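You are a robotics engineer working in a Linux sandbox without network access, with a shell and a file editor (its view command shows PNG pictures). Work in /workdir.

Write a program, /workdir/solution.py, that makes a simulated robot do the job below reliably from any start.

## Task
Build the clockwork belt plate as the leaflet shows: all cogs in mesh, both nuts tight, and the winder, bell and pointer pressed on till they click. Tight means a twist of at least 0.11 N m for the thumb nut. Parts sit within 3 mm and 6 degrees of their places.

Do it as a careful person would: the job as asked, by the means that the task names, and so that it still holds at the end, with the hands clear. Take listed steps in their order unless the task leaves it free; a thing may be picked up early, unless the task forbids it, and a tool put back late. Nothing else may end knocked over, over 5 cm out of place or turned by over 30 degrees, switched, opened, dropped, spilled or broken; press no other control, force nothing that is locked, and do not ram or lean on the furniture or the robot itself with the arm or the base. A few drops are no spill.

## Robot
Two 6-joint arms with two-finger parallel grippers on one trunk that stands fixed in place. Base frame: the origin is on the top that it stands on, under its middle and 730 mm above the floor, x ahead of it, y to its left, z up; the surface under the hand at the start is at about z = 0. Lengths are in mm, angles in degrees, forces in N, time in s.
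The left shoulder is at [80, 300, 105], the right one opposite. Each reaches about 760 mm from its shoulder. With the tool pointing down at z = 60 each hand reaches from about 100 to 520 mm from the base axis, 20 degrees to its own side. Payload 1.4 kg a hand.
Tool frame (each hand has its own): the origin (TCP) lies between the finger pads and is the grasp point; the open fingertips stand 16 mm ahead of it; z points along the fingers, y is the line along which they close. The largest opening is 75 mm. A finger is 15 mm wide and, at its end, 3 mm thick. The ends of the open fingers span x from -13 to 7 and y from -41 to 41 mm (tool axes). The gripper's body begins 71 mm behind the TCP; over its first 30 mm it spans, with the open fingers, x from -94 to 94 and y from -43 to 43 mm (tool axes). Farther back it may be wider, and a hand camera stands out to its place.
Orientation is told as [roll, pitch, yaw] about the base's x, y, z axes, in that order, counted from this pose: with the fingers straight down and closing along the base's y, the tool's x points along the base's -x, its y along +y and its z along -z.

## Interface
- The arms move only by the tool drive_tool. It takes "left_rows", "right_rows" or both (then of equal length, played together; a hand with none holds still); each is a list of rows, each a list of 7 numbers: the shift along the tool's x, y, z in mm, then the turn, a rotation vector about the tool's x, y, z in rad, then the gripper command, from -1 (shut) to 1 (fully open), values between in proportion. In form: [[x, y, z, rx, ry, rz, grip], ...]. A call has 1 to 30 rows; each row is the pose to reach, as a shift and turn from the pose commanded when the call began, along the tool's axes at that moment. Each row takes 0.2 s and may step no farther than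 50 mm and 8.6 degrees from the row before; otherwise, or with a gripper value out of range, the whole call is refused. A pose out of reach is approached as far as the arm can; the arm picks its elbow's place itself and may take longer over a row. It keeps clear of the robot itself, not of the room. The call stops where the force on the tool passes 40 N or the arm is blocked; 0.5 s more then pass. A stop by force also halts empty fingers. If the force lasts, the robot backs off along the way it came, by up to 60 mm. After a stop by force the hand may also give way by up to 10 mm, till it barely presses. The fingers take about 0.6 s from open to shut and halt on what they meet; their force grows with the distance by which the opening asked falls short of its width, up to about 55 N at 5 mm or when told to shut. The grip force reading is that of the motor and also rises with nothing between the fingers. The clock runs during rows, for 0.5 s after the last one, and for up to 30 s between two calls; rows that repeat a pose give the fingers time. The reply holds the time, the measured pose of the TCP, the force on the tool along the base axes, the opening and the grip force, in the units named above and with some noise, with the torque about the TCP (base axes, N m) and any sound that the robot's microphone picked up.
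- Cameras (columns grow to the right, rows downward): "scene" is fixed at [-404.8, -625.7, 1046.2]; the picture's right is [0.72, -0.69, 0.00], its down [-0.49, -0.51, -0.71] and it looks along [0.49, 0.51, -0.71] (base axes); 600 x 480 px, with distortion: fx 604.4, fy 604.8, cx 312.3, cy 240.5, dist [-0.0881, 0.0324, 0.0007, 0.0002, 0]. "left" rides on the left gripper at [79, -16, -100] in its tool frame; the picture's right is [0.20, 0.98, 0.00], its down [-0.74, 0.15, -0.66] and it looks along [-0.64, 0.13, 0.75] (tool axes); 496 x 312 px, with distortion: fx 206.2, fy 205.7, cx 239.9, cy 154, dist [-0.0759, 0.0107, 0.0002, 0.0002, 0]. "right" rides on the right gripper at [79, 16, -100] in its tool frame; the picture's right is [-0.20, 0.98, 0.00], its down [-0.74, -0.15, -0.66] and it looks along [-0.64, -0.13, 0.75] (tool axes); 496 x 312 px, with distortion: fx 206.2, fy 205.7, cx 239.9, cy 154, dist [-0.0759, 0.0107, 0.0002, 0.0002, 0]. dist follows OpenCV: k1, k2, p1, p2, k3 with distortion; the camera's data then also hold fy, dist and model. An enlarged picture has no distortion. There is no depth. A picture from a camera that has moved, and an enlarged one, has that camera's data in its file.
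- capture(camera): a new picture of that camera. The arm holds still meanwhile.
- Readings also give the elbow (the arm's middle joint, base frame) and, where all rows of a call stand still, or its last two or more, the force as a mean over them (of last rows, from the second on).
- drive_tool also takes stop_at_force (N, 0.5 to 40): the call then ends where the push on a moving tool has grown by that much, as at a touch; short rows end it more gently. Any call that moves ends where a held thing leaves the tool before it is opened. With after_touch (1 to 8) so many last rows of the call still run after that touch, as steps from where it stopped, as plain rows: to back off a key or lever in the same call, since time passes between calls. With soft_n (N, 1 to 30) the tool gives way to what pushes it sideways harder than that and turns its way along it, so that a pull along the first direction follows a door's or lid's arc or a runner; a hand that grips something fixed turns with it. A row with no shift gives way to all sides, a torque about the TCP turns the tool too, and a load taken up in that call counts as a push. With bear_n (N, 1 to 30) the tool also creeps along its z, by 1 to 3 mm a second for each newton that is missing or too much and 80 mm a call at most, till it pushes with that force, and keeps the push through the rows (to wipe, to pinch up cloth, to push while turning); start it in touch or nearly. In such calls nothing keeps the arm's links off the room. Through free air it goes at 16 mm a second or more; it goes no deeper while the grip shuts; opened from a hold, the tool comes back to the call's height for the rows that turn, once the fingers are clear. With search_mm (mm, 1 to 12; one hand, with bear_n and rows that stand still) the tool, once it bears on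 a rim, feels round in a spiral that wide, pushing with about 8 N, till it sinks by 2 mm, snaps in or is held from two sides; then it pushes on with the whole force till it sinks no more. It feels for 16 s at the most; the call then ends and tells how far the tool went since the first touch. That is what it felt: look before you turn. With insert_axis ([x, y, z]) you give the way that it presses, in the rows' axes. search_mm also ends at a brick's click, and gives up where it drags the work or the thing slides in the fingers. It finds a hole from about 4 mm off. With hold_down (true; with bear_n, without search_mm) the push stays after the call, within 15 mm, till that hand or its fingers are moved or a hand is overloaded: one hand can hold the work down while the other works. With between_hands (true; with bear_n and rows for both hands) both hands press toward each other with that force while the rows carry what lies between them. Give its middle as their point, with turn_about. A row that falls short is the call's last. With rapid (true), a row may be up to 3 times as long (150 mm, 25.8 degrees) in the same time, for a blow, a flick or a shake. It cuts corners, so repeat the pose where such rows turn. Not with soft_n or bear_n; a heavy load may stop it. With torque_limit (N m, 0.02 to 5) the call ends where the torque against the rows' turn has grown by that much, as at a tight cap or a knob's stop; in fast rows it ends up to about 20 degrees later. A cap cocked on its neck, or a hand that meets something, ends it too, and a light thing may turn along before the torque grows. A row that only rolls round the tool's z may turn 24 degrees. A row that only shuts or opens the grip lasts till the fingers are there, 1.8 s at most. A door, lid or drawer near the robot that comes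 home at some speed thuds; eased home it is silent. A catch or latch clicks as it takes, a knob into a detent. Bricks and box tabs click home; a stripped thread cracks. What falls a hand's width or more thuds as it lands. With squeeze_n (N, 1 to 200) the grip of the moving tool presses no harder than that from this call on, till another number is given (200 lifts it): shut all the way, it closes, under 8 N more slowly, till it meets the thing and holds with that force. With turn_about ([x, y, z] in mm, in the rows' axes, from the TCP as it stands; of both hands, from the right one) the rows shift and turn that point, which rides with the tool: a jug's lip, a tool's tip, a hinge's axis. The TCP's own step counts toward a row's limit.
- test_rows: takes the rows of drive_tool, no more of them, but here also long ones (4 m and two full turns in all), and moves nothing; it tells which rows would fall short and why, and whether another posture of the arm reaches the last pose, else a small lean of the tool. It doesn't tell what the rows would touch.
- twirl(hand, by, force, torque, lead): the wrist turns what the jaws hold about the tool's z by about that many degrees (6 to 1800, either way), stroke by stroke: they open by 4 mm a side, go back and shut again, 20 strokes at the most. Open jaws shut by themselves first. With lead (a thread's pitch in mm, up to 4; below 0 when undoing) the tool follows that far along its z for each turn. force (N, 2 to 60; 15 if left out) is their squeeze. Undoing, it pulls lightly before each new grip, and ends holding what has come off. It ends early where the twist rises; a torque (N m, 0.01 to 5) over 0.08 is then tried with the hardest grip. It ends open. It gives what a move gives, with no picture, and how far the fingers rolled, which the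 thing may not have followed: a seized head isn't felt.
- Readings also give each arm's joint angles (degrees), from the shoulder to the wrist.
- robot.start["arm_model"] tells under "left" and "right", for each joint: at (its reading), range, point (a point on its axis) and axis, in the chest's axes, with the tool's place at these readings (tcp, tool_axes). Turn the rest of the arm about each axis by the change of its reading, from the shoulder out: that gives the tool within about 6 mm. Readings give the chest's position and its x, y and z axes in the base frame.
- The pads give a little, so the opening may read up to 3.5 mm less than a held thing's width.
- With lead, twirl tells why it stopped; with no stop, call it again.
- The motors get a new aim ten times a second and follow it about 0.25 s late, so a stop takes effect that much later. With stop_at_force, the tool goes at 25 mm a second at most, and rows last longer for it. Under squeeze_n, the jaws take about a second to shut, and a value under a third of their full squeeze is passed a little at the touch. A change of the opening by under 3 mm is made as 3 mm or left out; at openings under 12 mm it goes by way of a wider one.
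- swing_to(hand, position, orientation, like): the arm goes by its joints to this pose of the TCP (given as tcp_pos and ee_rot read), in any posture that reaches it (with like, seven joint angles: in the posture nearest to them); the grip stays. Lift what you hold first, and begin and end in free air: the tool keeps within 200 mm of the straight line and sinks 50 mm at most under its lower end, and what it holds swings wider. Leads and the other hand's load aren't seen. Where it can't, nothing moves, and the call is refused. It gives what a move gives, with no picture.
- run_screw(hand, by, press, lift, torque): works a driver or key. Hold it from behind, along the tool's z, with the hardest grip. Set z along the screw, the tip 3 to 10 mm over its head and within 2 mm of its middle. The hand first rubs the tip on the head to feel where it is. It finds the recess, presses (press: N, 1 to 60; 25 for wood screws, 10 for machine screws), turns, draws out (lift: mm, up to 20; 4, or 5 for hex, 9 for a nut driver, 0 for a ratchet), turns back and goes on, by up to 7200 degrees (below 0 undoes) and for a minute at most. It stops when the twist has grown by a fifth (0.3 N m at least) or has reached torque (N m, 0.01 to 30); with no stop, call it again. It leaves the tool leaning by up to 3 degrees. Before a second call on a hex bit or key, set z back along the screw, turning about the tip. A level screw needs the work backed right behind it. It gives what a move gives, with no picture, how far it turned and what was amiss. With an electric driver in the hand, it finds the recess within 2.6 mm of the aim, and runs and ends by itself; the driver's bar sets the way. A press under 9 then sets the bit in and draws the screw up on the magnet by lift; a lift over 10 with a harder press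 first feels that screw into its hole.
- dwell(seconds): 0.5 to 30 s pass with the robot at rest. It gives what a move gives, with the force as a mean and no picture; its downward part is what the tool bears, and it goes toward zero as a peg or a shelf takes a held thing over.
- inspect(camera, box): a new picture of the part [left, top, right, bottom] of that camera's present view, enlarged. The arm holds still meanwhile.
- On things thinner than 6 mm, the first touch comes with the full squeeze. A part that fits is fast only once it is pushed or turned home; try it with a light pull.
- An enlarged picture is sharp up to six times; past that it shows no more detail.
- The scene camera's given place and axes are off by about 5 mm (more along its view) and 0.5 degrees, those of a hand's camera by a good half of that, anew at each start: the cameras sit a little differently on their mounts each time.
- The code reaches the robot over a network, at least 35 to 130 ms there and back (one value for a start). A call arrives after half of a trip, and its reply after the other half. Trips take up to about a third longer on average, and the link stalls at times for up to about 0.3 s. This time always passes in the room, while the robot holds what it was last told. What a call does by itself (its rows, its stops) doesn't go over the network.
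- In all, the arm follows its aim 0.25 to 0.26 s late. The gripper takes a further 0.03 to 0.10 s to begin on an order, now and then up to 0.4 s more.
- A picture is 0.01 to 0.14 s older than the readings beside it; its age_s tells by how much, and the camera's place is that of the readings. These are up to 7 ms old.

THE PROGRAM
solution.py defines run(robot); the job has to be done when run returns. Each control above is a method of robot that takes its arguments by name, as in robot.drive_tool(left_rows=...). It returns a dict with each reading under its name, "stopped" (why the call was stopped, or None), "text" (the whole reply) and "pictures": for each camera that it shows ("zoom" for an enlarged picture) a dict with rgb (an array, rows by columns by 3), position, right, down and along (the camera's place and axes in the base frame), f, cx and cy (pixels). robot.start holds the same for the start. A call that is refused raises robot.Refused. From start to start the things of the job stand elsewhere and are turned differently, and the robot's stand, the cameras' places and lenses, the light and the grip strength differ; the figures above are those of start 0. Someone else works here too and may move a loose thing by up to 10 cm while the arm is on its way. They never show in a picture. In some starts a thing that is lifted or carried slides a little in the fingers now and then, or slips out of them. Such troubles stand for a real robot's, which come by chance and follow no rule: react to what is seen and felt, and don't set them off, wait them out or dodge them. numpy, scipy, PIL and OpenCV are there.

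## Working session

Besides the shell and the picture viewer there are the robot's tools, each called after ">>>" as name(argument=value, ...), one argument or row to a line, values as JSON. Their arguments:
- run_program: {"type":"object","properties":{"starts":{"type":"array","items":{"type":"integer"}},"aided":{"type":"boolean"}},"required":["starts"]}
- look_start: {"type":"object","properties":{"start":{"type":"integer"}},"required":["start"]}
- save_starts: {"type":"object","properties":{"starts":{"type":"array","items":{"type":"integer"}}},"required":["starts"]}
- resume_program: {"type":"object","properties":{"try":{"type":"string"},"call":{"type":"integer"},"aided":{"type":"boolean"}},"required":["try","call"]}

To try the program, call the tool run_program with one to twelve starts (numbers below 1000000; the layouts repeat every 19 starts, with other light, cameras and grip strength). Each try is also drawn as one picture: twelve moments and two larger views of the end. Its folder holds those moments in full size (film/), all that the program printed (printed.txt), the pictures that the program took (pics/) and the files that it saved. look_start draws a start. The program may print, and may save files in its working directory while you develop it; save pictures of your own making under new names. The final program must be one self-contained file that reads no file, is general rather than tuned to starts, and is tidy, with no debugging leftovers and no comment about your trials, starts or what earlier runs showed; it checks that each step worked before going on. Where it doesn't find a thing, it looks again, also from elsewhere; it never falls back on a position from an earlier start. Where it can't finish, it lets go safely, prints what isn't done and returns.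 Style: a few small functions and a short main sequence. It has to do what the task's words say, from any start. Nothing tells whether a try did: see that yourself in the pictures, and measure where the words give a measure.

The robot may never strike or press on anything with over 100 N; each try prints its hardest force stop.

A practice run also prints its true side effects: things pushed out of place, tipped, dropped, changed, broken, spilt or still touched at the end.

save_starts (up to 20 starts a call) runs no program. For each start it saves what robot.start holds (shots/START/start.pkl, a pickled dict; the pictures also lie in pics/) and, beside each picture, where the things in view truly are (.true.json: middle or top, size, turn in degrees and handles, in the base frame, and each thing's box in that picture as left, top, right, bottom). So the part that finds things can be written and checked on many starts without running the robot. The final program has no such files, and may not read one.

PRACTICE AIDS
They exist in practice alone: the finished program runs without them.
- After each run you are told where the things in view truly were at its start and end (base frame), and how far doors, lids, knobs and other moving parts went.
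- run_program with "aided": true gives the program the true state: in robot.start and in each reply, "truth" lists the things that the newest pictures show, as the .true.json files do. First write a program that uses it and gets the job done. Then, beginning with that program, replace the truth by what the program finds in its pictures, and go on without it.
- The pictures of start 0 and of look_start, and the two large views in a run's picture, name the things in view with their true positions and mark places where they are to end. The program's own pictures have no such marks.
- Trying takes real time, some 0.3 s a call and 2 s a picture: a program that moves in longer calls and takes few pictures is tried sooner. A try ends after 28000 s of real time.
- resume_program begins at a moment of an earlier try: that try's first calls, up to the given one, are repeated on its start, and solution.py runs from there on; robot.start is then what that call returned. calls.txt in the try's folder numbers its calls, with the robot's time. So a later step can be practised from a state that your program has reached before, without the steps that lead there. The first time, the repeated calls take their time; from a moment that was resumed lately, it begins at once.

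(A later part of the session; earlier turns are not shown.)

```bash
cd /workdir && cat src/e_arm.py src/f_find.py
```

```text
# ---------------------------------------------------------------- arms

# How far each joint trails its aim as it turns down and up its scale, at first guess.
TRAIL = np.array([[-0.45, -1.4, -0.8, -0.7, -0.75, -0.65], [0.45, 0.9, 0.8, 0.75, 0.75, 0.65]])
SURE_RUN = np.array([0.5, 2.6, 0.8, 0.8, 0.5, 0.5])  # a shorter run may leave a joint stuck
NOT_WORTH_IT = np.array([0.08, 0.1, 0.1, 0.15, 0.2, 0.3])  # no joint turns back for less
RUN_UP = np.array([0.7, 0, 0, 0, 1.5, 1.2])  # keeps the joints sliding that a descent leaves at rest
STIFFNESS = np.array([80, 80, 80, 10, 10, 10.0])  # of the joints, in N m a radian
CRUISE, RISE = 115.0, 19.0
FINGERTIP = np.array([7.0, 0, 16])
# A finger, from its root to its tip: the tool's z, the x of its back and its thickness.
FINGER = np.array([(-70, -94, 32), (-55, -94, 30), (-40, -62, 22), (-22, -43, 12), (-11.2, -32, 7.6), (16, -5, 2.8)])


def finger_at(z):
    return np.interp(z, FINGER[:, 0], FINGER[:, 1]), np.interp(z, FINGER[:, 0], FINGER[:, 2])


def finger_outline(opening):
    edges = np.vstack([path([(7, 2.97, 15), (7, 7.64, -11.2), (7, 12, -22)]),
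                       path([(7, 0.9, 15.7), (7, 1.5, 16), (7, 2.1, 16), (7, 2.7, 15.6)], 0.15)])
    edges[:, 1] += opening / 2
    return Shape([edges, edges * [1, -1, 1, 1, -1, 1]])


def behind_fingers(points, mount, opening):
    """Which points, given in the camera's frame, the gripper hides."""
    along = np.geomspace(0.01, 0.8, 40)[:, None, None]
    x, y, z = apply(mount, points * (1 - along * 130 / np.maximum(norm(points, axis=1, keepdims=True), 130))).T
    far = apply(mount, unit(points) * np.linspace(60, 150, 40)[:, None, None]).T
    nearer = np.linspace(60, 150, 40) < norm(points, axis=1, keepdims=True)
    x, y, z = (np.hstack([a, np.where(nearer, b, 99)]) for a, b in zip((x, y, z), far))
    back, thickness = finger_at(z)
    side = abs(y) - opening / 2
    return ((x < 7.4) & (x > back) & (z < 16.4) & (((side > -0.4) & (side < thickness + 0.4)) | (z < -58))).any(axis=1)


class Arm:
    """One arm. Its poses are true ones: the readings, corrected by what its camera has seen."""

    def __init__(self, robot, hand):
        self.robot, self.hand, self.opening, self.clicks = robot, hand, 75.0, 0
        self.note(robot.start)
        self.rest, self.trail = np.r_[-135, self.q[1:]], TRAIL.copy()
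        self.lens = inv(tool_reading(robot.start, hand)) @ camera_pose(robot.start["pictures"][hand])
        self.plate_sightings, self.finger_sightings = [], []
        self.grip = None  # the pose of what it holds, in the tool's frame
        self.source = None  # the tool's pose where it took that
        self.set_errors(np.zeros(15))
        self.sync()

    def note(self, reply):
        self.reply, self.q = reply, inverse(self.hand, tool_reading(reply, self.hand))
        self.clicks += bool(re.search("heard:.*(snap|click)", reply.get("text", "")))

    def set_errors(self, errors):
        self.errors, self.offsets = errors, errors[:6]
        self.stand = shift(*errors[6:8]) @ turn(Z, errors[8])
        self.mount = self.lens @ from_vector(errors[9:])

    def pose_at(self, q):
        return self.stand @ forward(self.hand, q + self.offsets)

    def joints_for(self, pose):
        return inverse(self.hand, inv(self.stand) @ pose) - self.offsets

    @property
    def pose(self):
        return self.pose_at(self.q)

    @property
    def eye(self):
        return apply(self.pose, self.mount[:3, 3])

    @property
    def width(self):
        return self.reply[self.hand + "_grip_width"]

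    @property
    def parked(self):
        return abs(self.goal - self.rest).max() < 5

    def fit_errors(self):
        """Finds the joints' and the camera's errors from where the plate and the fingers were seen."""
        def misfit(errors):
            self.set_errors(errors)
            gaps = [to_vector(inv(self.pose_at(q)) @ camera @ inv(self.mount)) / [0.7, 0.7, 0.7, 0.25, 0.25, 0.3]
                    for q, camera in self.plate_sightings]
            gaps += [(apply(self.mount, tip) - FINGERTIP) / 0.4 for tip in self.finger_sightings]
            return np.concatenate([*gaps, errors / [2, 2, 2, 2, 2, 2, 10, 10, 0.7, 3, 3, 3, 0.3, 0.3, 0.3]])
        self.set_errors(least_squares(misfit, self.errors, loss="soft_l1").x)

    def sync(self):
        """Makes the present pose the commanded one, as after a call that moved it by its own rule."""
        T = forward(self.hand, self.q)
        angles = Rotation.from_matrix((T @ DOWN)[:3, :3]).as_euler("xyz", degrees=True)
        self.aim = self.goal = self.command = self.q
        self.note(self.robot.swing_to(hand=self.hand, position=T[:3, 3].tolist(), orientation=angles.tolist()))

    def rows(self, aims):
        start = inv(forward(self.hand, self.command))
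        steps = [to_vector(start @ forward(self.hand, aim)) for aim in aims]
        return {self.hand + "_rows": [np.r_[step[:3], np.radians(step[3:]), self.opening / 37.5 - 1].tolist()
                                      for step in steps]}

    def strain(self, q, force):
        """How far the soft joints have to aim ahead for the fingertips to push with this force."""
        tips = [apply(self.pose_at(q + step), 8 * Z) for step in np.vstack([np.zeros(6), 0.01 * np.eye(6)])]
        return (np.array(tips[1:]) - tips[0]) @ force / 10 * math.degrees(1) ** 2 / STIFFNESS

    def send(self, aims, push=0.0, **options):
        """Drives through these joint aims, a row each, bearing down with a push."""
        self.aim, pushes = aims[-1], np.broadcast_to(push, len(aims))
        commands = [aim + self.strain(aim, -Z * push) if push else aim for aim, push in zip(aims, pushes)]
        for first in range(0, len(aims), 30):
            self.note(self.robot.drive_tool(**self.rows(commands[first:first + 30]), **options))
            self.command = commands[first:first + 30][-1]
            if self.reply["stopped"] or "out of reach" in self.reply["text"]:
                reason = self.reply["stopped"] or "out of reach"
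                self.sync()
                raise Stopped(f"the {self.hand} arm stopped: {reason}")

    def move(self, route, speed=35.0, spin=7.5, rest=1, learn=0.3, **options):
        """Takes the joints through a route, aiming ahead by their friction; speed and spin are those of a row."""
        aims, run, rapid = [self.aim], np.zeros(6), spin > 8
        for goal in route:
            lead, run = aims[-1] - self.goal, goal - self.goal
            moving = (run * lead > 0) | (abs(run) > NOT_WORTH_IT)
            turning = moving & ((run * lead <= 0) | (abs(lead) < TRAIL[1] / 4))
            lead = np.where(turning, np.where(run > 0, self.trail[1], self.trail[0]), lead)
            start, self.goal = self.goal + lead, np.where(moving, goal, self.goal)
            count = row_count(self.hand, start, self.goal + lead, speed, spin)
            aims += list(np.linspace(start, self.goal + lead, 1 + count)[int(rapid or not turning.any()):])
        self.send(aims[1:] + aims[-1:] * rest, rapid=rapid, **options)
        for side, sliding in enumerate((run < -SURE_RUN, run > SURE_RUN)):
            self.trail[side] += learn * sliding * np.clip(self.aim - self.q - self.trail[side], -0.7, 0.7)

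    def slide(self, pose, speed=5.0, rest=1):
        """Goes straight to a pose close by."""
        start = self.pose_at(self.goal)
        step = to_vector(inv(start) @ pose)
        count = 1 + int(norm(step) / 12)
        route = [self.joints_for(start @ from_vector(step * (k + 1) / count)) for k in range(count)]
        self.move(route, speed, rest=rest, learn=0)

    def lift(self, height, speed=12.0):
        self.slide(shift(z=height) @ self.pose_at(self.goal), speed, rest=0)

    def approach(self, goal, points=(FINGERTIP,), tolerance=1.0, tries=4):
        """Comes down to a pose with a run-up, again and again till these points of the tool are in place."""
        q = self.joints_for(goal)
        start = self.joints_for(shift(z=RISE) @ goal) - RUN_UP
        for _ in range(tries):
            self.move([start, q], speed=7, learn=np.array([0.5, 0.85, 0.5, 0.4, 0.4, 0.4]))
            print("   gap", apply(self.pose, np.array(points)) - apply(goal, np.array(points)), self.q - q, q - start)
            gaps = apply(self.pose, np.array(points)) - apply(goal, np.array(points))
            if norm(gaps * [1, 1, 0.4], axis=1).max() < tolerance:
                return

    def raised(self, pose, height=CRUISE):
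        """The pose at that height at least, leaning outwards as far as the arm needs it to."""
        position = np.r_[pose[:2, 3], max(height, pose[2, 3])]
        hinge = np.cross(unit((position - arm_base(self.hand)) * [1, 1, 0]), Z)
        options = [self.joints_for(at(turn(hinge, lean) @ pose, position)) for lean in range(0, 61, 3)]
        return max(options, key=lambda q: min(slack(q), 6))

    def travel(self, q):
        """Goes up, across and down to these joint angles."""
        start, end = self.raised(self.pose_at(self.goal)), self.raised(self.pose_at(q))
        across = [self.raised(self.pose_at(between), CRUISE - 3) for between in np.linspace(start, end, 4)[1:-1]]
        self.move([start, *across, end, q])

    def park(self):
        if not self.parked:
            start = self.raised(self.pose_at(self.goal))
            self.move([start, np.r_[min(start[0], 20), self.rest[1:]], self.rest], speed=42, rest=0)

    def set_opening(self, opening, **options):
        self.opening = min(75.0, opening)
        self.send([self.aim] * 2, **options)

    def look(self, points, grain=0.25):
        """A view of the points by the hand's camera, with pixels about that wide."""
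        time.sleep(0.2)
        camera = self.pose @ self.mount
        depth = apply(inv(camera), points)[:, 2].mean()
        zoom = np.clip(depth / grain / self.robot.start["pictures"][self.hand]["f"], 1, 6)
        view = photograph(self.robot, self.hand, camera, points, zoom)
        view.screens.append(functools.partial(behind_fingers, mount=self.mount, opening=self.width))
        return view


def row_count(hand, start, end, speed, spin):
    poses = [forward(hand, q) for q in np.linspace(start, end, 5)]
    steps = np.array([to_vector(inv(a) @ b) for a, b in itertools.pairwise(poses)])
    return max(1, math.ceil(4 * max(norm(steps[:, :3], axis=1).max() / speed, norm(steps[:, 3:], axis=1).max() / spin)))
# ---------------------------------------------------------------- finding things

SURE = 0.5  # the share of its edges that a thing has to show
ON_ITS_SIDE = shift(-14, 0, 8.4) @ turn(Y, 102)  # how the winder lies


def ground(bench, points, margin=0.0):
    """The height of the table, the board, the plate or the leaflet under each point."""
    local = apply(inv(bench.board), points)[..., :2]
    height = np.where((abs(local - BOARD_MIDDLE) < BOARD_HALF + margin).all(axis=-1), BOARD_TOP, 0)
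    height = np.where((abs(apply(inv(bench.plate), points)[..., :2]) < [56, 105]).all(axis=-1), PLATE_TOP, height)
    return np.maximum(height, np.where(abs(local[..., 1]) < 215, (local[..., 0] - 226) / 0.79, 0))


def grid(low, high, pitch):
    """The middles of cells no wider than pitch that fill a rectangle."""
    counts = np.ceil((np.array(high) - low) / pitch).astype(int)
    return [np.r_[low + (np.array(cell) + 0.5) * (np.array(high) - low) / counts, 0] for cell in np.ndindex(*counts)]


def corners(low, high):
    return np.array(list(itertools.product(*zip(low, high))), float)


def best_matches(matches, count):
    return [pose for _, pose in sorted(matches, key=lambda match: -match[0])[:count]]


def find_plate(view, shape, guesses, reach, yaws, doubt):
    """The plate's pose near one of the guesses, and the share of its edges that is seen."""
    matches = []
    for guess in guesses:
        plane = guess @ shift(z=30) if reach > 15 else facing(view, apply(guess, 30 * Z))
        matches += match_poses(view, plane, reach, shape, [guess @ turn(Z, yaw) for yaw in yaws], 0.7)
    if reach > 15:
        return find_plate(view, shape, best_matches(matches, 2), 8, np.arange(-2, 2.1, 0.5), doubt)
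    pose = refine(view, shape, best_matches(matches, 1)[0], doubt, (2.5, 2, 1.5, 1, 0.7, 0.6))
    return pose, agreement(view, shape, pose).mean()


def resting_poses(part, bench, spot, reach):
    """The ways a part may rest near a spot: flat, or across the board's edge."""
    offset = apply(inv(bench.board), spot)[:2] - BOARD_MIDDLE
    rests = [shift(z=BAR_STAND if part.kind == "bar" else min(BOARD_TOP, ground(bench, spot)))]
    for axis in 0, 1:
        if part.kind != "bar" and abs(abs(offset[axis]) - BOARD_HALF[axis]) < reach + 10:
            hinge = np.cross(Z, bench.board[:3, axis]) * np.sign(offset[axis])
            rests += [shift(z=5) @ turn(hinge, angle) for angle in ((-28, 28) if part.kind == "winder" else (12, 21))]
    yaws = np.arange(0, part.period or 1, part.yaw_step)
    if part.kind == "bar":
        yaws = heading(bench.board) + np.arange(-6, 7, part.yaw_step)
    posture = ON_ITS_SIDE if part.kind == "winder" else np.eye(4)
    return [shift(*spot[:2]) @ rest @ turn(Z, yaw) @ posture for rest in rests for yaw in yaws]


def has_colour(view, part, pose):
    """Tells the three small round parts apart, which have the same outline from above."""
    if part.kind not in ("collar", "pillar", "pointer"):
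        return True
    axis = np.linspace(0.1, 1, 6) * part.height
    points = np.vstack([circle(5.2, z)[:, :3] for z in axis])
    red, green, blue = np.median(sample(view.rgb, view.pixels(apply(pose, points))[None])[0], axis=0) + 5
    if red > 1.7 * green and red > 1.7 * blue and red > 60:
        return part.kind == "pointer"
    return green > 50 if part.kind == "collar" else green < 100 and part.kind == "pillar"


def best_fit(view, part, poses, doubt):
    """Refines the poses and gives the one that shows most of the part's edges, with that share."""
    best = None, 0.0
    for pose in poses:
        if part.name == "gold double cog":  # its two wheels line up only twice in a turn
            pose = refine(view, part.shape, pose, doubt)
            pose = max((pose @ turn(Z, k * part.period) for k in range(8)),
                       key=lambda T: agreement(view, part.shape, T).mean())
        pose = refine(view, part.shape, pose, doubt)
        share = agreement(view, part.shape, pose).mean()
        if share > best[1]:
            best = pose, share
    return best


def afloat(bench, part, pose):
    """How far a part at this pose is over what it should rest on; the board's edge is only roughly known."""
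    if part.kind == "bar" and pose[2, 3] > BAR_STAND - 5:
        return pose[2, 3] - BAR_STAND
    points = apply(pose, part.hull)
    return np.clip(0, *((points[:, 2] - ground(bench, points, margin)).min() for margin in (5, -5)))


def find_part(view, part, bench, spots, reach, doubt):
    """The pose of a loose part within reach of one of the spots, and the share of its edges that is seen."""
    matches = []
    for spot in spots:
        poses = resting_poses(part, bench, spot, reach)
        middle = np.r_[spot[:2], poses[0][2, 3] + min(part.height / 2, 8)]
        if view.shows(view.pixels(middle + corners([-reach, -reach, 0], [reach, reach, 0]) * 0.7)).any():
            found = match_poses(view, shift(*middle), reach, part.shape, poses)
            matches += sorted(found, key=lambda match: -match[0])[:1 if reach > 15 else 3]
    poses = best_matches(matches, 8)
    if reach > 15:
        return find_part(view, part, bench, [centre(part, pose) for pose in poses], 12, doubt)
    poses = [along_sight(view.eye, pose, -afloat(bench, part, pose)) for pose in poses
             if ground(bench, pose[:3, 3]) <= PLATE_TOP]
    return best_fit(view, part, [pose for pose in poses if has_colour(view, part, pose)], doubt)


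def centre(part, pose):
    return apply(pose, Z * (part.height / 2 if part.kind == "winder" else 0))


def cover(view, shape, pose):
    """Takes a thing that is known out of the search."""
    outline = cv2.convexHull(view.pixels(apply(pose, shape.edges[:, :3])).astype(np.int32))
    cv2.fillConvexPoly(view.covered, outline, 1)
    cv2.polylines(view.covered, [outline], True, 1, 3)


def find_held(view, part, expected, doubt=(3, 3, 3, 4, 4, 15), pitch_axis=None):
    """The pose of a part that is close to where it is expected, and the share of its edges that is seen."""
    yaws = np.arange(-2, 2) * part.yaw_step if part.kind in ("cog", "bar") else [0]
    poses = [expected @ turn(Z, yaw) for yaw in yaws]
    if pitch_axis is not None:
        poses = [at(turn(pitch_axis, pitch) @ pose, pose[:3, 3]) for pose in poses for pitch in (-9, 0, 9)]
    plane = facing(view, apply(expected, part.height / 2 * Z))
    return best_fit(view, part, best_matches(match_poses(view, plane, 8, part.shape, poses, 0.4), 3), doubt)
```

```bash
cd /workdir && cat src/g_bench.py src/h_plan.py
```

```text
# ---------------------------------------------------------------- the bench

SEARCH_AREA = np.array([-290, -400]), np.array([235, 400])  # round the plate


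class Bench:
    """The arms, the plate and the parts, as far as they are known."""

    def __init__(self, robot):
        self.robot, self.parts = robot, leaflet()
        self.scene = camera_pose(robot.start["pictures"]["scene"])
        self.plate = self.board = None  # the board's things are told from the plate's first pose
        self.plate_lost = True
        self.missed = []  # (name, spot) for each part that a close look did not find
        self.arms = [Arm(robot, hand) for hand in SIDE]

    def landmarks(self):
        """The plate's shape with the parts that are on it; of a cog only the hub, as it may turn."""
        shape = plate_shape()
        for part in self.parts:
            if part.fitted:
                edges = part.shape.edges
                edges = edges[norm(edges[:, :2], axis=1) < 8.1] if part.kind == "cog" else edges
                shape += Shape([edges], part.solids).placed(part.home(part.yaw))
        return shape

    def columns(self, without):
        """Upright cylinders (x, y, radius, top) round everything but one part."""
        rows = [(*apply(self.board, np.array([x, y, 0]))[:2], radius, top) for x, y, radius, top in FIXTURES]
        bodies = plate_shape().placed(self.plate).bodies
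        for part in self.parts:
            pose = self.plate @ part.home(part.yaw) if part.on_pin else part.pose
            if part is not without and pose is not None:
                bodies += Shape([], part.solids).placed(pose).bodies
        for frame, r0, r1, height, _ in bodies:
            middle, level, radius = apply(frame, height / 2 * Z), abs(frame[2, 2]), max(r0, r1)
            slant = math.sqrt(max(0, 1 - level ** 2))
            rows.append((*middle[:2], radius + slant * height / 2, middle[2] + level * height / 2 + slant * radius))
        return np.array(rows)


def scene_view(bench, frame, low, high, zoom):
    return photograph(bench.robot, "scene", bench.scene, apply(frame, corners([*low, 0], [*high, 50])), zoom)


def survey(bench):
    """Finds the plate and the loose parts with the scene camera, the arms swung aside."""
    for arm in bench.arms:
        arm.park()
    shape, doubt = bench.landmarks(), [10, 10, 10, 0.5, 0.5, 3]
    if bench.plate is None:
        view = scene_view(bench, np.eye(4), [160, -440], [460, 440], 3)
        guesses = [shift(*spot) for spot in grid([220, -330], [400, 330], 95)]
        seen, _ = find_plate(view, shape, guesses, 50, range(-12, 13, 2), doubt)
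        view = scene_view(bench, levelled(seen), *SEARCH_AREA, 5)
        seen, share = find_plate(view, shape, [levelled(seen)], 30, [-2, 0, 2], doubt)
        if share < SURE - 0.15:
            raise Trouble("the plate is not found")
        bench.plate = bench.board = levelled(seen)
        bench.scene = view.pose = bench.plate @ inv(seen) @ view.pose
    else:
        view = scene_view(bench, bench.board, *SEARCH_AREA, 5)
        follow_plate(bench, view, shape)
    bench.plate_lost = False
    cover(view, shape, bench.plate)
    search(bench, view, [part for part in bench.parts if not part.on_pin],
           [apply(bench.board, spot) for spot in grid(*SEARCH_AREA, 90)], bench.missed)


def follow_plate(bench, view, shape):
    """Finds the plate anew if it has been moved; the arms then have to learn their errors again."""
    doubt = [10, 10, 0.5, 0.1, 0.1, 3]
    if find_plate(view, shape, [bench.plate], 10, [-2, 0, 2], doubt)[1] < SURE - 0.15:
        guesses = [bench.plate @ shift(*spot) for spot in grid([-130, -130], [130, 130], 90)]
        seen, share = find_plate(view, shape, guesses, 50, range(-30, 31, 2), doubt)
        if share > SURE - 0.1:
            bench.plate = levelled(seen)
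            for arm in bench.arms:
                arm.plate_sightings.clear()


def twins(part, parts):
    """A double cog looks much like the single one of its size."""
    return [other for other in parts
            if other is not part and not other.on_pin and other.kind == "cog" == part.kind and other.radius == part.radius]


def search(bench, view, parts, spots, missed=()):
    """Looks for the parts in a view, those with most edges first, and notes where they are."""
    waiting, doubt = sorted(parts, key=lambda part: -len(part.shape.edges)), [3, 3, 1, 3, 3, 10]
    while waiting:
        part = waiting.pop(0)
        pose, share = (None, 0) if part.pose is None else find_part(view, part, bench, [centre(part, part.pose)], 12, doubt)
        if share < SURE + 0.1:
            pose, share = find_part(view, part, bench, spots, 48, doubt)
        if share < SURE:
            continue
        options = [(share, part, pose)]
        for twin in twins(part, waiting):
            twin_pose, twin_share = find_part(view, twin, bench, [centre(part, pose)], 14, doubt)
            options.append((twin_share, twin, twin_pose))
        _, found, pose = max(options, key=lambda option: option[0])
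        cover(view, found.shape, pose)
        if any(name == found.name and norm(spot - pose[:3, 3]) < 12 for name, spot in missed):
            waiting.insert(0, part)
            continue
        found.pose = pose
        if found is not part:
            waiting[waiting.index(found)] = part


def sight_plate(bench, arm, reaches=(7, 30), held=None):
    """A view by the hand's camera and the plate's pose in it."""
    shape = bench.landmarks()
    view = arm.look(apply(bench.plate, shape.edges[:, :3]), 0.33)
    if held:
        load = Shape([], held.solids).placed(inv(arm.mount) @ arm.grip)
        view.screens.append(lambda points: load.hides(points, np.zeros(3)))
    for reach in reaches:
        yaws, doubt = (range(-8, 9, 2), [10, 10, 10, 4, 4, 4]) if reach > 15 else ([0], [3, 3, 3, 0.5, 0.5, 0.7])
        pose, share = find_plate(view, shape, [bench.plate], reach, yaws, doubt)
        if share > SURE - 0.1:
            return view, pose
    bench.plate_lost = True
    raise Trouble("the plate is not seen")


def sight_fingers(arm):
    shape = finger_outline(arm.width)
    view = arm.look(apply(arm.pose, shape.edges[:, :3]), 0.18)
    view.screens.clear()
    (_, pose), = match_poses(view, facing(view, apply(arm.pose, FINGERTIP)), 9, shape, [arm.pose], 0.4)
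    pose = refine(view, shape, pose, [4, 4, 4, 0.2, 0.2, 0.2], (1.6, 1, 0.6, 0.4, 0.3))
    if agreement(view, shape, pose).mean() > SURE:
        arm.finger_sightings.append(apply(inv(view.pose) @ pose, FINGERTIP))


def calibrate(bench, arm):
    """Looks at the plate and at the fingers from several postures, to learn the arm's errors."""
    offset = (bench.plate[:3, 3] + [15, 0, 0] - arm_base(arm.hand)) * [1, 1, 0]
    bearing = math.degrees(math.atan2(offset[1], offset[0]))
    spot = shift(*arm_base(arm.hand)[:2], CRUISE - 10) @ turn(Z, bearing) @ shift(min(norm(offset), 430))
    arm.opening = 56.0
    for x, y, yaw, lean in (-30, 0, 0, 8), (0, -20, 50, 5), (0, 20, -50, 5), (10, 0, 15, 30), (-60, 0, -15, 0):
        q = arm.raised(spot @ shift(x, y) @ turn(Y, -lean) @ turn(Z, yaw) @ DOWN, 0)
        arm.move([q]) if arm.plate_sightings else arm.travel(q)
        with contextlib.suppress(Trouble):
            view, seen = sight_plate(bench, arm, [20 if arm.plate_sightings else 50])
            arm.plate_sightings.append((arm.q, bench.plate @ inv(seen) @ view.pose))
        if len(arm.finger_sightings) < 3:
            sight_fingers(arm)
        arm.fit_errors()
    if len(arm.plate_sightings) < 3:
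        arm.plate_sightings.clear()
        raise Trouble(f"the {arm.hand} camera does not find the plate")
    bench.plate_lost = False


def take_over(bench, arm):
    """Clears the bench for this arm."""
    for other in bench.arms:
        if other is not arm:
            other.park()
    if not arm.plate_sightings:
        calibrate(bench, arm)
# ---------------------------------------------------------------- planning

SIGHT = unit(FINGERTIP - [79, 0, -100])  # from the hand's camera to the fingertips
SPARE = 6.0  # between each open finger and the part that it comes down to
TIP_CORNERS = np.array([(-5, 0, 16), (7, 0, 16.0)])


@functools.cache
def hand_points(opening):
    """Points on the fingers, the gripper's body and the camera, in the tool's frame."""
    points = []
    for z in 16, 12, 8, 4, 0, -5, -11, -16, -22, -30, -40, -55, -70:
        back, thickness = finger_at(z)
        points += [(x, side * (opening / 2 + y), z) for x in np.linspace(back, 7, 3 + int((7 - back) / (7 - z / 5)))
                   for y in (0, thickness) for side in (1, -1)]
    points += itertools.product((-94, -50, -10, 30), (-45, 0, 45), (-71, -110, -170))
    points += itertools.product((64, 94), (-30, 0, 30), (-86, -114))
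    return np.array(points, float)


def clearance(bench, columns, pose, opening):
    """The room that the hand has to spare at this pose, at most 6 mm; below 0 it may touch something."""
    local = hand_points(round(opening))
    points, lever = apply(pose, local), norm(local[:, [0, 2]] - [0, 16], axis=1)
    floor = points[:, 2] - 0.035 * np.maximum(lever - 8, 0)
    if (floor < ground(bench, points, 2)).any():
        return -1.0
    near = columns[norm(columns[:, :2] - pose[:2, 3], axis=1) < 200 + columns[:, 2]]
    gaps = norm(points[:, None, :2] - near[:, :2], axis=2) - near[:, 2] - 1.5 - 0.03 * lever[:, None]
    return np.where(floor[:, None] > near[:, 3] + 0.6, 6, gaps).min(initial=6)


def effort(bench, arm, columns, pose, rise, opening):
    """How awkward it is to come down to this pose from that much higher; infinite if it can't be done."""
    q = arm.joints_for(pose)
    room = slack(q)
    room = min(room, slack(arm.joints_for(shift(z=rise) @ pose))) if room > 3 else room
    spare = clearance(bench, columns, pose, opening) if room > 3 else -1
    if spare < 0:
        return math.inf
    grazing = max(0, math.degrees(math.acos(-pose[2, :3] @ SIGHT)) - 34)  # a flat view tells depth badly
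    return 0.04 * abs(q[5]) + 0.05 * abs(q[4] - 90) + max(0, 8 - room) + 1.5 * (6 - spare) + (grazing / 14) ** 2


@functools.cache
def hand_at(height, yaw, lean):
    """The tool's pose in a part's frame, with its lower fingertip corner at that height."""
    pose = turn(Z, yaw) @ turn(Y, -lean) @ DOWN @ shift(z=-11)
    return shift(z=height - apply(pose, TIP_CORNERS)[:, 2].min()) @ pose


def astride(bench, grasp, point, width):
    """The tool, turned like this, with its fingertips as far down past a point as the ground lets them; or None."""
    up = unit(grasp[2, :3] * [1, 0, 1])
    grasp = at(grasp, point) @ shift(-1 + 5.5 * np.clip(up[0] / 0.3, -1, 1), 0, -16)
    tips = apply(grasp, corners([-5, -width / 2 - SPARE - 3, 16], [7, width / 2 + SPARE + 3, 16]))
    depth = min(7, (tips[:, 2] - ground(bench, tips) - 0.1).min() / (grasp[2, :3] @ up))
    return grasp @ shift(*-depth * up) if depth > 1.8 else None


def grasps(bench, part, pose):
    """Ways to hold a part that is at this pose, as (cost, the tool's pose, the width held)."""
    lying, chance = tilt(pose) > 60, np.random.default_rng(part.setbacks)
    leans = (0, 8, 16, 24, 32, -8, -16)
    if lying:
        leans = [s * lean for lean in (45, 51, 57, 60, 63, 66, 72, 80, 90, 102, 115, 130) for s in (1, -1)]
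    for hold in part.lying_holds if lying else [part.hold]:
        for yaw, lean in itertools.product(hold.yaws, leans):
            grasp, cost = pose @ hand_at(hold.height, yaw, lean), 0.1 * abs(lean) + 6 * (part.kind == "nut" and lean != 0)
            if grasp[2, 2] > -0.68 or lying and abs(grasp[2, 1]) > 0.45:
                continue
            if lying:
                grasp, cost = astride(bench, grasp, apply(pose, hold.height * Z), hold.width), 10 * abs(grasp[2, 1])
            if grasp is not None:  # after a setback other ways come first
                yield cost + chance.uniform(0, min(6, 3 * part.setbacks)), grasp, hold.width


class Errand:
    """A part that is to be taken to any one of some poses, coming down to it from that much higher."""

    def __init__(self, bench, part, targets, rise):
        self.bench, self.part, self.targets, self.rise = bench, part, targets, rise
        self.columns, self.known, self.planned = bench.columns(part), {}, targets[0]

    def target(self, arm, grip, width):
        """The easiest target for the part if it is held like this: (effort, pose)."""
        key = arm.hand, width, *grip.round(2).flat
            costs = [effort(self.bench, arm, self.columns, target @ inv(grip), self.rise, width + 7)
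                     for target in self.targets]
            self.known[key] = min(costs), self.targets[int(np.argmin(costs))]

    def destination(self, arm):
        """The target that suits the part as it is held now, or else the one that was planned."""
        cost, target = self.target(arm, arm.grip, arm.width)
        return target if cost < math.inf else self.planned

    def grasp(self, arm, pose):
        """The easiest way to take the part from this pose: (effort in all, the tool's pose, the width held)."""
        options = [(cost + effort(self.bench, arm, self.columns, grasp, 22, width + 2 * SPARE), grasp, width)
                   for cost, grasp, width in grasps(self.bench, self.part, pose)]
        best = math.inf, None, None
        for cost, grasp, width in sorted(options, key=lambda option: option[0])[:60]:
            if cost < best[0]:
                cost += self.target(arm, inv(grasp) @ pose, width)[0]
                best = min(best, (cost, grasp, width), key=lambda option: option[0])
        return best

    def best_arm(self, pose):
        """The arm for which it is easiest: (effort, arm)."""
        return min(((self.grasp(arm, pose)[0] + 4 * arm.parked, arm) for arm in self.bench.arms),
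                   key=lambda option: option[0])


def mounting(bench, part):
    """The errand of putting a part on its pin; the winder is turned its way only once it is there."""
    yaws = {"bar": [0], "pointer": [-90]}.get(part.kind, range(0, 360, 15))
    return Errand(bench, part, [bench.plate @ part.home(yaw) for yaw in yaws], part.drop + 3 + RISE)


def free_places(bench, part):
    """For each free spot on the board, the nearest to the robot first, the poses in which a part may lie there."""
    columns, posture = bench.columns(part), ON_ITS_SIDE if part.kind == "winder" else np.eye(4)
    spots = [apply(bench.board, spot) + BOARD_TOP * Z for spot in grid([-85, -330], [130, 330], 30)]
    spots = [spot for spot in spots
             if (norm(columns[:, :2] - spot[:2], axis=1) - columns[:, 2]).min() > part.radius + 14
             and (ground(bench, spot + circle(part.radius + 12, 0)[:, :3]) == BOARD_TOP).all()]
    return [[shift(*spot) @ turn(Z, yaw) @ posture for yaw in range(0, 360, 15)]
            for spot in sorted(spots, key=lambda spot: norm((spot - [270, 0, 0]) * [1, 0.5, 0]))[:30]]


def plan_relay(bench, part):
    """An arm and an errand that bring a part to a place from which one of the arms can mount it."""
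    onward, options = mounting(bench, part), []
    for targets in free_places(bench, part):
        costs = [onward.best_arm(target)[0] for target in (targets[::2] if part.period == 360 else targets[:1])]
        if min(costs) < math.inf:
            targets = targets[::2] if part.period == 360 else targets
            errand = Errand(bench, part, [target for target, cost in zip(targets, itertools.cycle(costs))
                                          if cost < min(costs) + 4], 22)
            cost, arm = errand.best_arm(part.pose)
            if cost < math.inf:
                options.append((cost + min(costs), arm, errand))
        if len(options) > 3:
            break
    if not options:
        bench.missed.append((part.name, part.pose[:3, 3]))
        part.pose = None
        raise Trouble(f"there is no way to bring the {part.name} within reach")
    return min(options, key=lambda option: option[0])[1:]
```

```bash
cd /workdir && cat src/i_skill.py src/j_fit.py src/k_main.py
```

```text
# ---------------------------------------------------------------- looking closely

def outline_points(part, pose, margin=4.0):
    points = part.shape.edges[:, :3]
    return apply(pose, (points[::5, None] + corners([-margin] * 3, [margin] * 3) * 0.6).reshape(-1, 3))


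def lookout(bench, arm, spot, columns):
    """The effort and the joint angles for a look down at a spot."""
    x, y, _ = spot - arm_base(arm.hand)
    poses = [shift(*spot[:2]) @ turn(Z, math.degrees(math.atan2(y, x)) + yaw) @ DOWN for yaw in (0, 45, -45, 90, -90)]
    return min(((effort(bench, arm, columns, arm.pose_at(q), 0, 75) + 0.01 * math.hypot(x, y), q)
                for q in map(arm.raised, poses)), key=lambda option: option[0])


def sweep(bench, part):
    """Looks for a part with the hands' cameras, first where the scene camera sees worst."""
    columns = bench.columns(part)
    starts = [spot for name, spot in bench.missed if name == part.name] or [arm_base("left")]
    spots = [apply(bench.board, spot) for spot in grid(*SEARCH_AREA, 135)]
    for spot in sorted(spots, key=lambda spot: norm(spot - starts[-1])):
        cost, q, arm = min(((*lookout(bench, arm, spot, columns), arm) for arm in bench.arms),
                           key=lambda option: option[0] + 4 * option[2].parked)
        if cost == math.inf:
            continue
        take_over(bench, arm)
        arm.opening = 75.0
        arm.travel(q)
        view = arm.look(spot + corners([-130, -130, 0], [130, 130, 30]), 0.5)
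        cover(view, bench.landmarks(), bench.plate)
        for other in bench.parts:
            if other.pose is not None and not other.on_pin and view.grain(other.pose[:3, 3]) > 0.1:
                cover(view, other.shape, other.pose)
        search(bench, view, [other for other in bench.parts if other.pose is None and not other.on_pin],
               [spot + near for near in grid([-130, -130], [130, 130], 90)])
        if part.pose is not None:
            return


def sight_loose(bench, arm, part):
    """Looks closely at a loose part and notes its pose; gives by how much the arm sees it too high."""
    view, finds = arm.look(outline_points(part, part.pose, 20), 0.3), []
    for candidate in part, *twins(part, bench.parts):
        pose, share = find_part(view, candidate, bench, [centre(part, part.pose)], 22, [3, 3, 6, 2, 2, 10])
        if share > SURE and abs(afloat(bench, candidate, pose)) < 15:
            finds.append((share - 0.02 * abs(afloat(bench, candidate, pose)), candidate, pose))
    _, found, pose = max(finds, key=lambda find: find[0], default=(0, None, None))
    if found is not part:
        bench.missed.append((part.name, part.pose[:3, 3]))
        part.pose = None
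        if found:
            part.pose, found.pose = found.pose, pose
        raise Trouble(f"the {part.name} is not where it was")
    if part.radius < 30:
        pose = refine(arm.look(outline_points(part, pose), 0.15), part.shape, pose, [2, 2, 2, 2, 2, 5])
    pose = levelled(pose, pose[2, 3]) if tilt(pose) < 5 else pose
    error = afloat(bench, part, pose)
    part.pose = shift(z=-error) @ pose
    print("  loose", pose[:3, 3], error)
    return error


def sight_held(arm, part, felt=False):
    """Sees anew how a part sits in the hand; its distance from the camera stays if that has been felt."""
    expected = arm.pose @ arm.grip
    view = arm.look(outline_points(part, expected), 0.3 if part.kind == "bar" else max(0.12, part.radius / 120))
    pose, share = find_held(view, part, expected, pitch_axis=arm.pose[:3, 1])
    if share < SURE - 0.1:
        raise Trouble(f"the {part.name} is not seen in the hand")
    ray = unit(expected[:3, 3] - view.eye)
    arm.grip = inv(arm.pose) @ shift(*felt * ray * (ray @ (expected - pose)[:3, 3])) @ pose


def sight_on_pin(bench, arm, part):
    """Looks at a part on its pin and notes its pose; gives by how much the arm sees it too high."""
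    view, plate = sight_plate(bench, arm)
    bench.plate, home = levelled(plate), plate @ part.home(part.yaw)
    pose, share = find_held(view, part, home, (1, 1, 3, 1, 1, 15))
    if share > SURE - 0.1:
        sight, middle = unit(apply(pose, part.height / 2 * Z) - view.eye), apply(home, part.height / 2 * Z)
        (height, _), miss, *_ = np.linalg.lstsq(np.column_stack([Z, -sight]), view.eye - middle)
        print("  check", share, height, miss, tilt(inv(home) @ pose), heading(inv(plate) @ pose))
        if miss < 5:
            part.yaw, part.unseen = heading(inv(plate) @ pose), 0
            part.pose = levelled(plate @ part.home(part.yaw), part.seat + height)
            return home[2, 3] - part.seat
    part.unseen += 1
    if part.unseen > 1 and not (part.fast and part.kind in (*CAPS, "nut")):
        part.pose, part.yaw, part.fast, part.unseen = None, None, False, 0
    raise Trouble(f"the {part.name} is not seen on its pin")


# ---------------------------------------------------------------- picking and putting

def close_on(arm, width, pose):
    """Shuts the fingers on a part that is at this pose."""
    grip = inv(arm.pose) @ pose
    arm.set_opening(0)
    if abs(arm.width + 1.5 - width) > 3.5:
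        arm.set_opening(width + 2 * SPARE)
        raise Trouble("the fingers missed the part")
    grip[1, 3] = 0
    arm.grip = grip


def grab(bench, arm, errand, sight):
    """Looks at the errand's part from just over it and takes it; gives by how much the arm sees it too high."""
    take_over(bench, arm)
    part = errand.part
    for attempt in range(4):
        _, grasp, width = errand.grasp(arm, part.pose)
        if grasp is None:
            raise Trouble(f"there is no way to take the {part.name}")
        hover = arm.raised(grasp, grasp[2, 3] + 35)
        if attempt == 3 or attempt and abs(hover - arm.q).max() < 17:
            break
        arm.opening = 75.0
        arm.travel(hover)
        error = sight(bench, arm, part)
    arm.opening = width + 2 * SPARE
    arm.approach(shift(z=error) @ grasp, tolerance=1.2)
    errand.planned = errand.target(arm, inv(grasp) @ part.pose, width)[1]
    close_on(arm, width, shift(z=error) @ part.pose)
    return error


def pick(bench, arm, errand):
    grab(bench, arm, errand, sight_loose)
    arm.source, spot = arm.pose, errand.part.pose[:2, 3]
    for other in bench.parts:  # its twin may have been noted at the same place
        if other.pose is not None and not other.on_pin and norm(other.pose[:2, 3] - spot) < 10:
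            other.pose = None
    arm.lift(20)
    sight_held(arm, errand.part)


def let_go(arm, height=25):
    arm.set_opening(arm.width + 8.5)
    arm.grip = None
    arm.lift(height)


def put_down(arm, part, goal):
    """Sets the held part down with the tool at this pose."""
    arm.travel(arm.joints_for(shift(z=20) @ goal))
    arm.slide(shift(z=-6) @ goal)
    part.pose = goal @ arm.grip
    let_go(arm)


def fetch(bench, part):
    """Takes a part in a way that suits its pin, by way of another place if need be; gives the arm and the yaw."""
    for _ in range(3):
        errand = mounting(bench, part)
        cost, arm = errand.best_arm(part.pose)
        print(part.name, part.pose[:3, 3], arm.hand, cost)
        if cost < 29:
            pick(bench, arm, errand)
            return arm, heading(inv(bench.plate) @ errand.destination(arm))
        arm, errand = plan_relay(bench, part)
        pick(bench, arm, errand)
        put_down(arm, part, errand.destination(arm) @ inv(arm.grip))
    raise Trouble(f"the {part.name} stays out of reach")
# ---------------------------------------------------------------- fitting

TIGHT = 0.28  # N m; well over what is asked, as the reading is a rough one
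BEARING = 12.0  # N; keeps the plate from turning along with a nut
GIVE = 1.0  # by so much the arm yields, unread, to a light touch
# A camera tells depth badly, so a part first feels the pin's top beside its hole. Then it is tried at these
# offsets, along and across the line of sight.
PROBE = 0, 4
OFFSETS = PROBE, (0, 0), (1.5, 0), (-1.5, 0), PROBE, (0, 0), (0, 1.5), (0, -1.5), (3, 0), (-3, 0)
# For each cog: its teeth, the cog on the plate that they mesh with, and that one's teeth.
MESHES = {"copper double cog": [(12, "large gold cog", 24)],
          "middle silver cog": [(16, "copper double cog", 20), (16, "gold double cog", 10)],
          "single copper cog": [(20, "gold double cog", 16)],
          "small silver cog": [(12, "single copper cog", 20)]}


def partner_yaw(pin, yaw, teeth, partner_pin, partner_teeth):
    x, y, _ = np.subtract(PINS[partner_pin], PINS[pin])
    bearing = math.degrees(math.atan2(y, x))
    return bearing + 180 + (teeth * (bearing - yaw) - 180) / partner_teeth


def meshing_yaw(bench, part, yaw):
    """The yaw close to this one at which a cog's teeth fall between those of the cogs on the plate."""
    cogs = {other.name: (other.pin, other.yaw) for other in bench.parts}
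    wishes = [(teeth, partner_yaw(*cogs[other], other_teeth, part.pin, teeth))
              for teeth, other, other_teeth in MESHES.get(part.name, ())]
    if part.name == "gold double cog":  # leaves room for the cog that goes between it and the copper one
        between = partner_yaw(*cogs["copper double cog"], 20, "back middle", 16)
        wishes = [(10, partner_yaw("back middle", between, 16, part.pin, 10))]
    if not wishes:
        return yaw
    phase = sum(np.exp(1j * math.radians(teeth * (wish - yaw))) for teeth, wish in wishes)
    return yaw + np.angle(phase, deg=True) / wishes[0][0]


def height_over(arm, pose):
    """How far the held part still is over this pose."""
    return (arm.pose @ arm.grip)[2, 3] - pose[2, 3]


def sink(arm, part, home, reach):
    """Lowers the held part onto its pin from close above; gives how far it went down past the pin's top."""
    goal = shift(z=part.drop) @ home @ inv(arm.grip)
    holes = [apply(arm.grip, y * Y) for y in ((-76, 76) if part.kind == "bar" else (0,))]
    arm.approach(shift(z=3.5) @ goal, holes, *((1.5, 2) if reach < 9 else (0.7, 4)))
    arm.slide(shift(z=-reach) @ goal, speed=3)
    print("  depth", reach, part.drop - height_over(arm, home), (arm.pose @ arm.grip - home)[:2, 3])
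    return part.drop - height_over(arm, home)


def thread_on(bench, arm, part, yaw):
    """Carries a held part over its pin and starts it on it; gives its home as the arm sees it."""
    yaw = meshing_yaw(bench, part, yaw)
    arm.travel(arm.joints_for(shift(z=part.drop + 12) @ bench.plate @ part.home(yaw) @ inv(arm.grip)))
    for offset in OFFSETS:
        before, probing = arm.grip, offset == PROBE
        sight_held(arm, part, felt=not probing)
        view, plate = sight_plate(bench, arm, held=part)
        bench.plate = levelled(plate)
        yaw = meshing_yaw(bench, part, yaw + heading(inv(before) @ arm.grip) * (part.kind == "cog"))
        home = plate @ part.home(yaw)
        sight = unit((home - view.pose)[:3, 3] * [1, 1, 0])
        home = shift(*offset @ np.array([sight, np.cross(Z, sight)])) @ home
        depth = sink(arm, part, home, 6.5 if probing else 9)
        if probing:
            arm.grip = inv(arm.pose) @ along_sight(arm.eye, arm.pose @ arm.grip, np.clip(depth - GIVE, -4, 4))
        elif depth > (3.4 if part.kind == "nut" else 5.5):
            part.yaw, part.pose = yaw, bench.plate @ part.home(yaw)
            return home
        arm.lift(19)
    raise Trouble(f"the {part.name} does not go on its pin")


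def seat(bench, arm, part, home):
    """Lowers a part to its seat; a cog that lands on teeth is lifted and turned a little."""
    pitch = 360 / MESHES[part.name][0][0] if part.name in MESHES else 0
    for step in (0, 0.2, -0.2, 0.4, -0.4, 0.1, -0.1, 0.3, -0.3, 0.5) if pitch else (0, 0):
        goal = home @ turn(Z, step * pitch) @ inv(arm.grip)
        if step:
            arm.slide(at(arm.pose_at(arm.goal), goal[:3, 3] + 8.5 * Z), rest=0)
            arm.slide(shift(z=8.5) @ goal, rest=0)
        arm.slide(shift(z=-1.5) @ goal, speed=4)
        print("  seat", step, height_over(arm, home), arm.reply[arm.hand + "_force"])
        if height_over(arm, home) < 3:
            return True
    return False


def press(bench, arm, part, home):
    """Turns a cap its way and pushes it down, harder and harder; True if it clicks."""
    clicks = arm.clicks
    sight_held(arm, part)
    arm.slide(shift(z=1.5) @ home @ inv(arm.grip), speed=4)
    for force in 8, 14, 18, 22, 26, 29:
        arm.send([arm.aim] * 3, push=[force - 3, force, force])
        print("  press", force, height_over(arm, home), (arm.pose @ arm.grip - home)[:2, 3], heading(inv(home) @ arm.pose @ arm.grip), arm.reply[arm.hand + "_force"])
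        if arm.clicks > clicks:
            break
    arm.send([arm.aim] * 3, push=[force * 2 / 3, force / 3, 0])
    return arm.clicks > clicks


def stroke_range(arm, grasp):
    """The longest run of clockwise turns of a grasp about its own axis that the arm can follow."""
    bearing = heading(grasp @ DOWN) - SIDE[arm.hand] * arm.joints_for(grasp)[5]
    poses = [at(turn(Z, bearing + angle), grasp[:3, 3]) @ DOWN for angle in range(112, -113, -7)]
    runs = itertools.groupby(poses, key=lambda pose: slack(arm.joints_for(pose)) > 3)
    return max((list(run) for fine, run in runs if fine), key=len, default=[grasp])


def twist(arm):
    """The clockwise torque that the hand puts on what it holds."""
    return arm.reply[arm.hand + "_torque"][2]


def tighten(arm):
    """Turns on in small steps for as long as the nut resists; True once it is tight."""
    for _ in range(15):
        last = twist(arm)
        arm.move([arm.joints_for(arm.pose_at(arm.goal) @ turn(Z, 4))], rest=2, learn=0, push=BEARING)
        print("  twist", twist(arm), arm.aim - arm.q, arm.q[5])
        if min(last, twist(arm)) > TIGHT or twist(arm) < 0.1:
            break
    return min(last, twist(arm)) > TIGHT


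def stroke(arm, poses, pace):
    """Turns a held nut through these poses of the tool, bearing down on it; True if it has come tight."""
    route = [arm.joints_for(pose) for pose in poses[::-pace][::-1]]
    for _ in range(10):
        route = [q for q in route if (arm.q[5] - q[5]) * SIDE[arm.hand] > 4]
        if not route:
            return False
        arm.send([arm.aim], push=BEARING)
        try:
            arm.move(route, spin=25, learn=0, push=BEARING, torque_limit=TIGHT + 0.04)
            if twist(arm) < 0.13:
                return False
        except Stopped:
            arm.send([arm.aim], push=BEARING)
        if tighten(arm):
            return True
    return False


def screw_down(bench, arm, part, home):
    """Runs a held nut down its post, stroke by stroke; True once it is tight."""
    poses, left = stroke_range(arm, arm.pose), 360 * height_over(arm, home)
    for _ in range(40):
        first = arm.q[5]
        tight = stroke(arm, poses, 2 if left > 200 else 1)
        left -= abs(arm.q[5] - first)
        print("  stroke", first, arm.q[5], left, twist(arm))
        arm.send([arm.aim])
        if tight:
            return True
        arm.set_opening(part.hold.width + 2 * SPARE)
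        grasp = bench.plate @ part.home(0) @ shift(z=21.5) @ DOWN
        arm.move([arm.joints_for(shift(z=4) @ pose) for pose in stroke_range(arm, grasp)[::3][::-1]], spin=25)
        _, plate = sight_plate(bench, arm)
        bench.plate = levelled(plate)
        poses = stroke_range(arm, plate @ part.home(0) @ shift(z=21.5) @ DOWN)
        arm.approach(poses[0], tolerance=1.8, tries=2)
        close_on(arm, part.hold.width, plate @ part.home(0))
        poses = [shift(*(arm.pose - poses[0])[:3, 3]) @ pose for pose in poses]
    return False


def take_on_pin(bench, part):
    """Grips a part from above that sits on its pin; gives the arm and the part's home as that arm sees it."""
    def final_yaw():
        return {"bar": 0, "pointer": -90, "winder": 180 * round(part.yaw / 180)}.get(part.kind, part.yaw)

    errand = Errand(bench, part, [bench.plate @ part.home(final_yaw())], 10)
    cost, arm = errand.best_arm(part.pose)
    error = grab(bench, arm, errand, sight_on_pin)
    return arm, shift(*part.pose[:2, 3], part.seat + error) @ turn(Z, heading(bench.plate) + final_yaw())


def fit(bench, part):
    """Brings a part to its pin, or takes it anew there, and makes it fast; then looks whether it is home."""
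    if part.on_pin:
        arm, home = take_on_pin(bench, part)
    else:
        arm, yaw = fetch(bench, part)
        home = thread_on(bench, arm, part, yaw)
    upright = tilt(arm.grip) > (176 if part.kind == "nut" else 140)
    if upright:
        part.fast |= (screw_down if part.kind == "nut" else press if part.kind in CAPS else seat)(bench, arm, part, home)
    part.yaw = heading(inv(bench.plate) @ arm.pose @ arm.grip)
    let_go(arm, part.drop + 10)
    sight_on_pin(bench, arm, part)
    part.fitted = part.fast and part.pose[2, 3] < part.seat + 2.5
    if upright and not part.fitted:
        raise Trouble(f"the {part.name} has not gone home")
# ---------------------------------------------------------------- the job

TRIES = 7


def locate(bench, part):
    if part.pose is None or bench.plate_lost:
        survey(bench)
    if part.pose is None:
        sweep(bench, part)
    if part.pose is None:
        raise Trouble(f"the {part.name} is not found")


def free_hands(bench, part):
    """Puts back what a hand still holds, unless it is on its pin, and lifts the open hands."""
    for arm in bench.arms:
        if arm.opening == 0 and arm.width > 2 and not part.on_pin:
            put_down(arm, part, arm.source)
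        elif not arm.parked:
            arm.grip = None
            arm.set_opening(max(arm.opening, arm.width + 8.5))
            arm.move([arm.raised(arm.pose)], speed=15)


def install(bench, part):
    clear = True
    while not part.fitted:
        if part.setbacks == TRIES:
            raise Trouble(f"the {part.name} could not be fitted")
        try:
            clear or free_hands(bench, part)
            clear = True
            locate(bench, part)
            fit(bench, part)
        except (Trouble, bench.robot.Refused) as trouble:
            print(f"Setback: {trouble}.")
            part.setbacks, clear = part.setbacks + 1, False
    bench.missed.clear()
```

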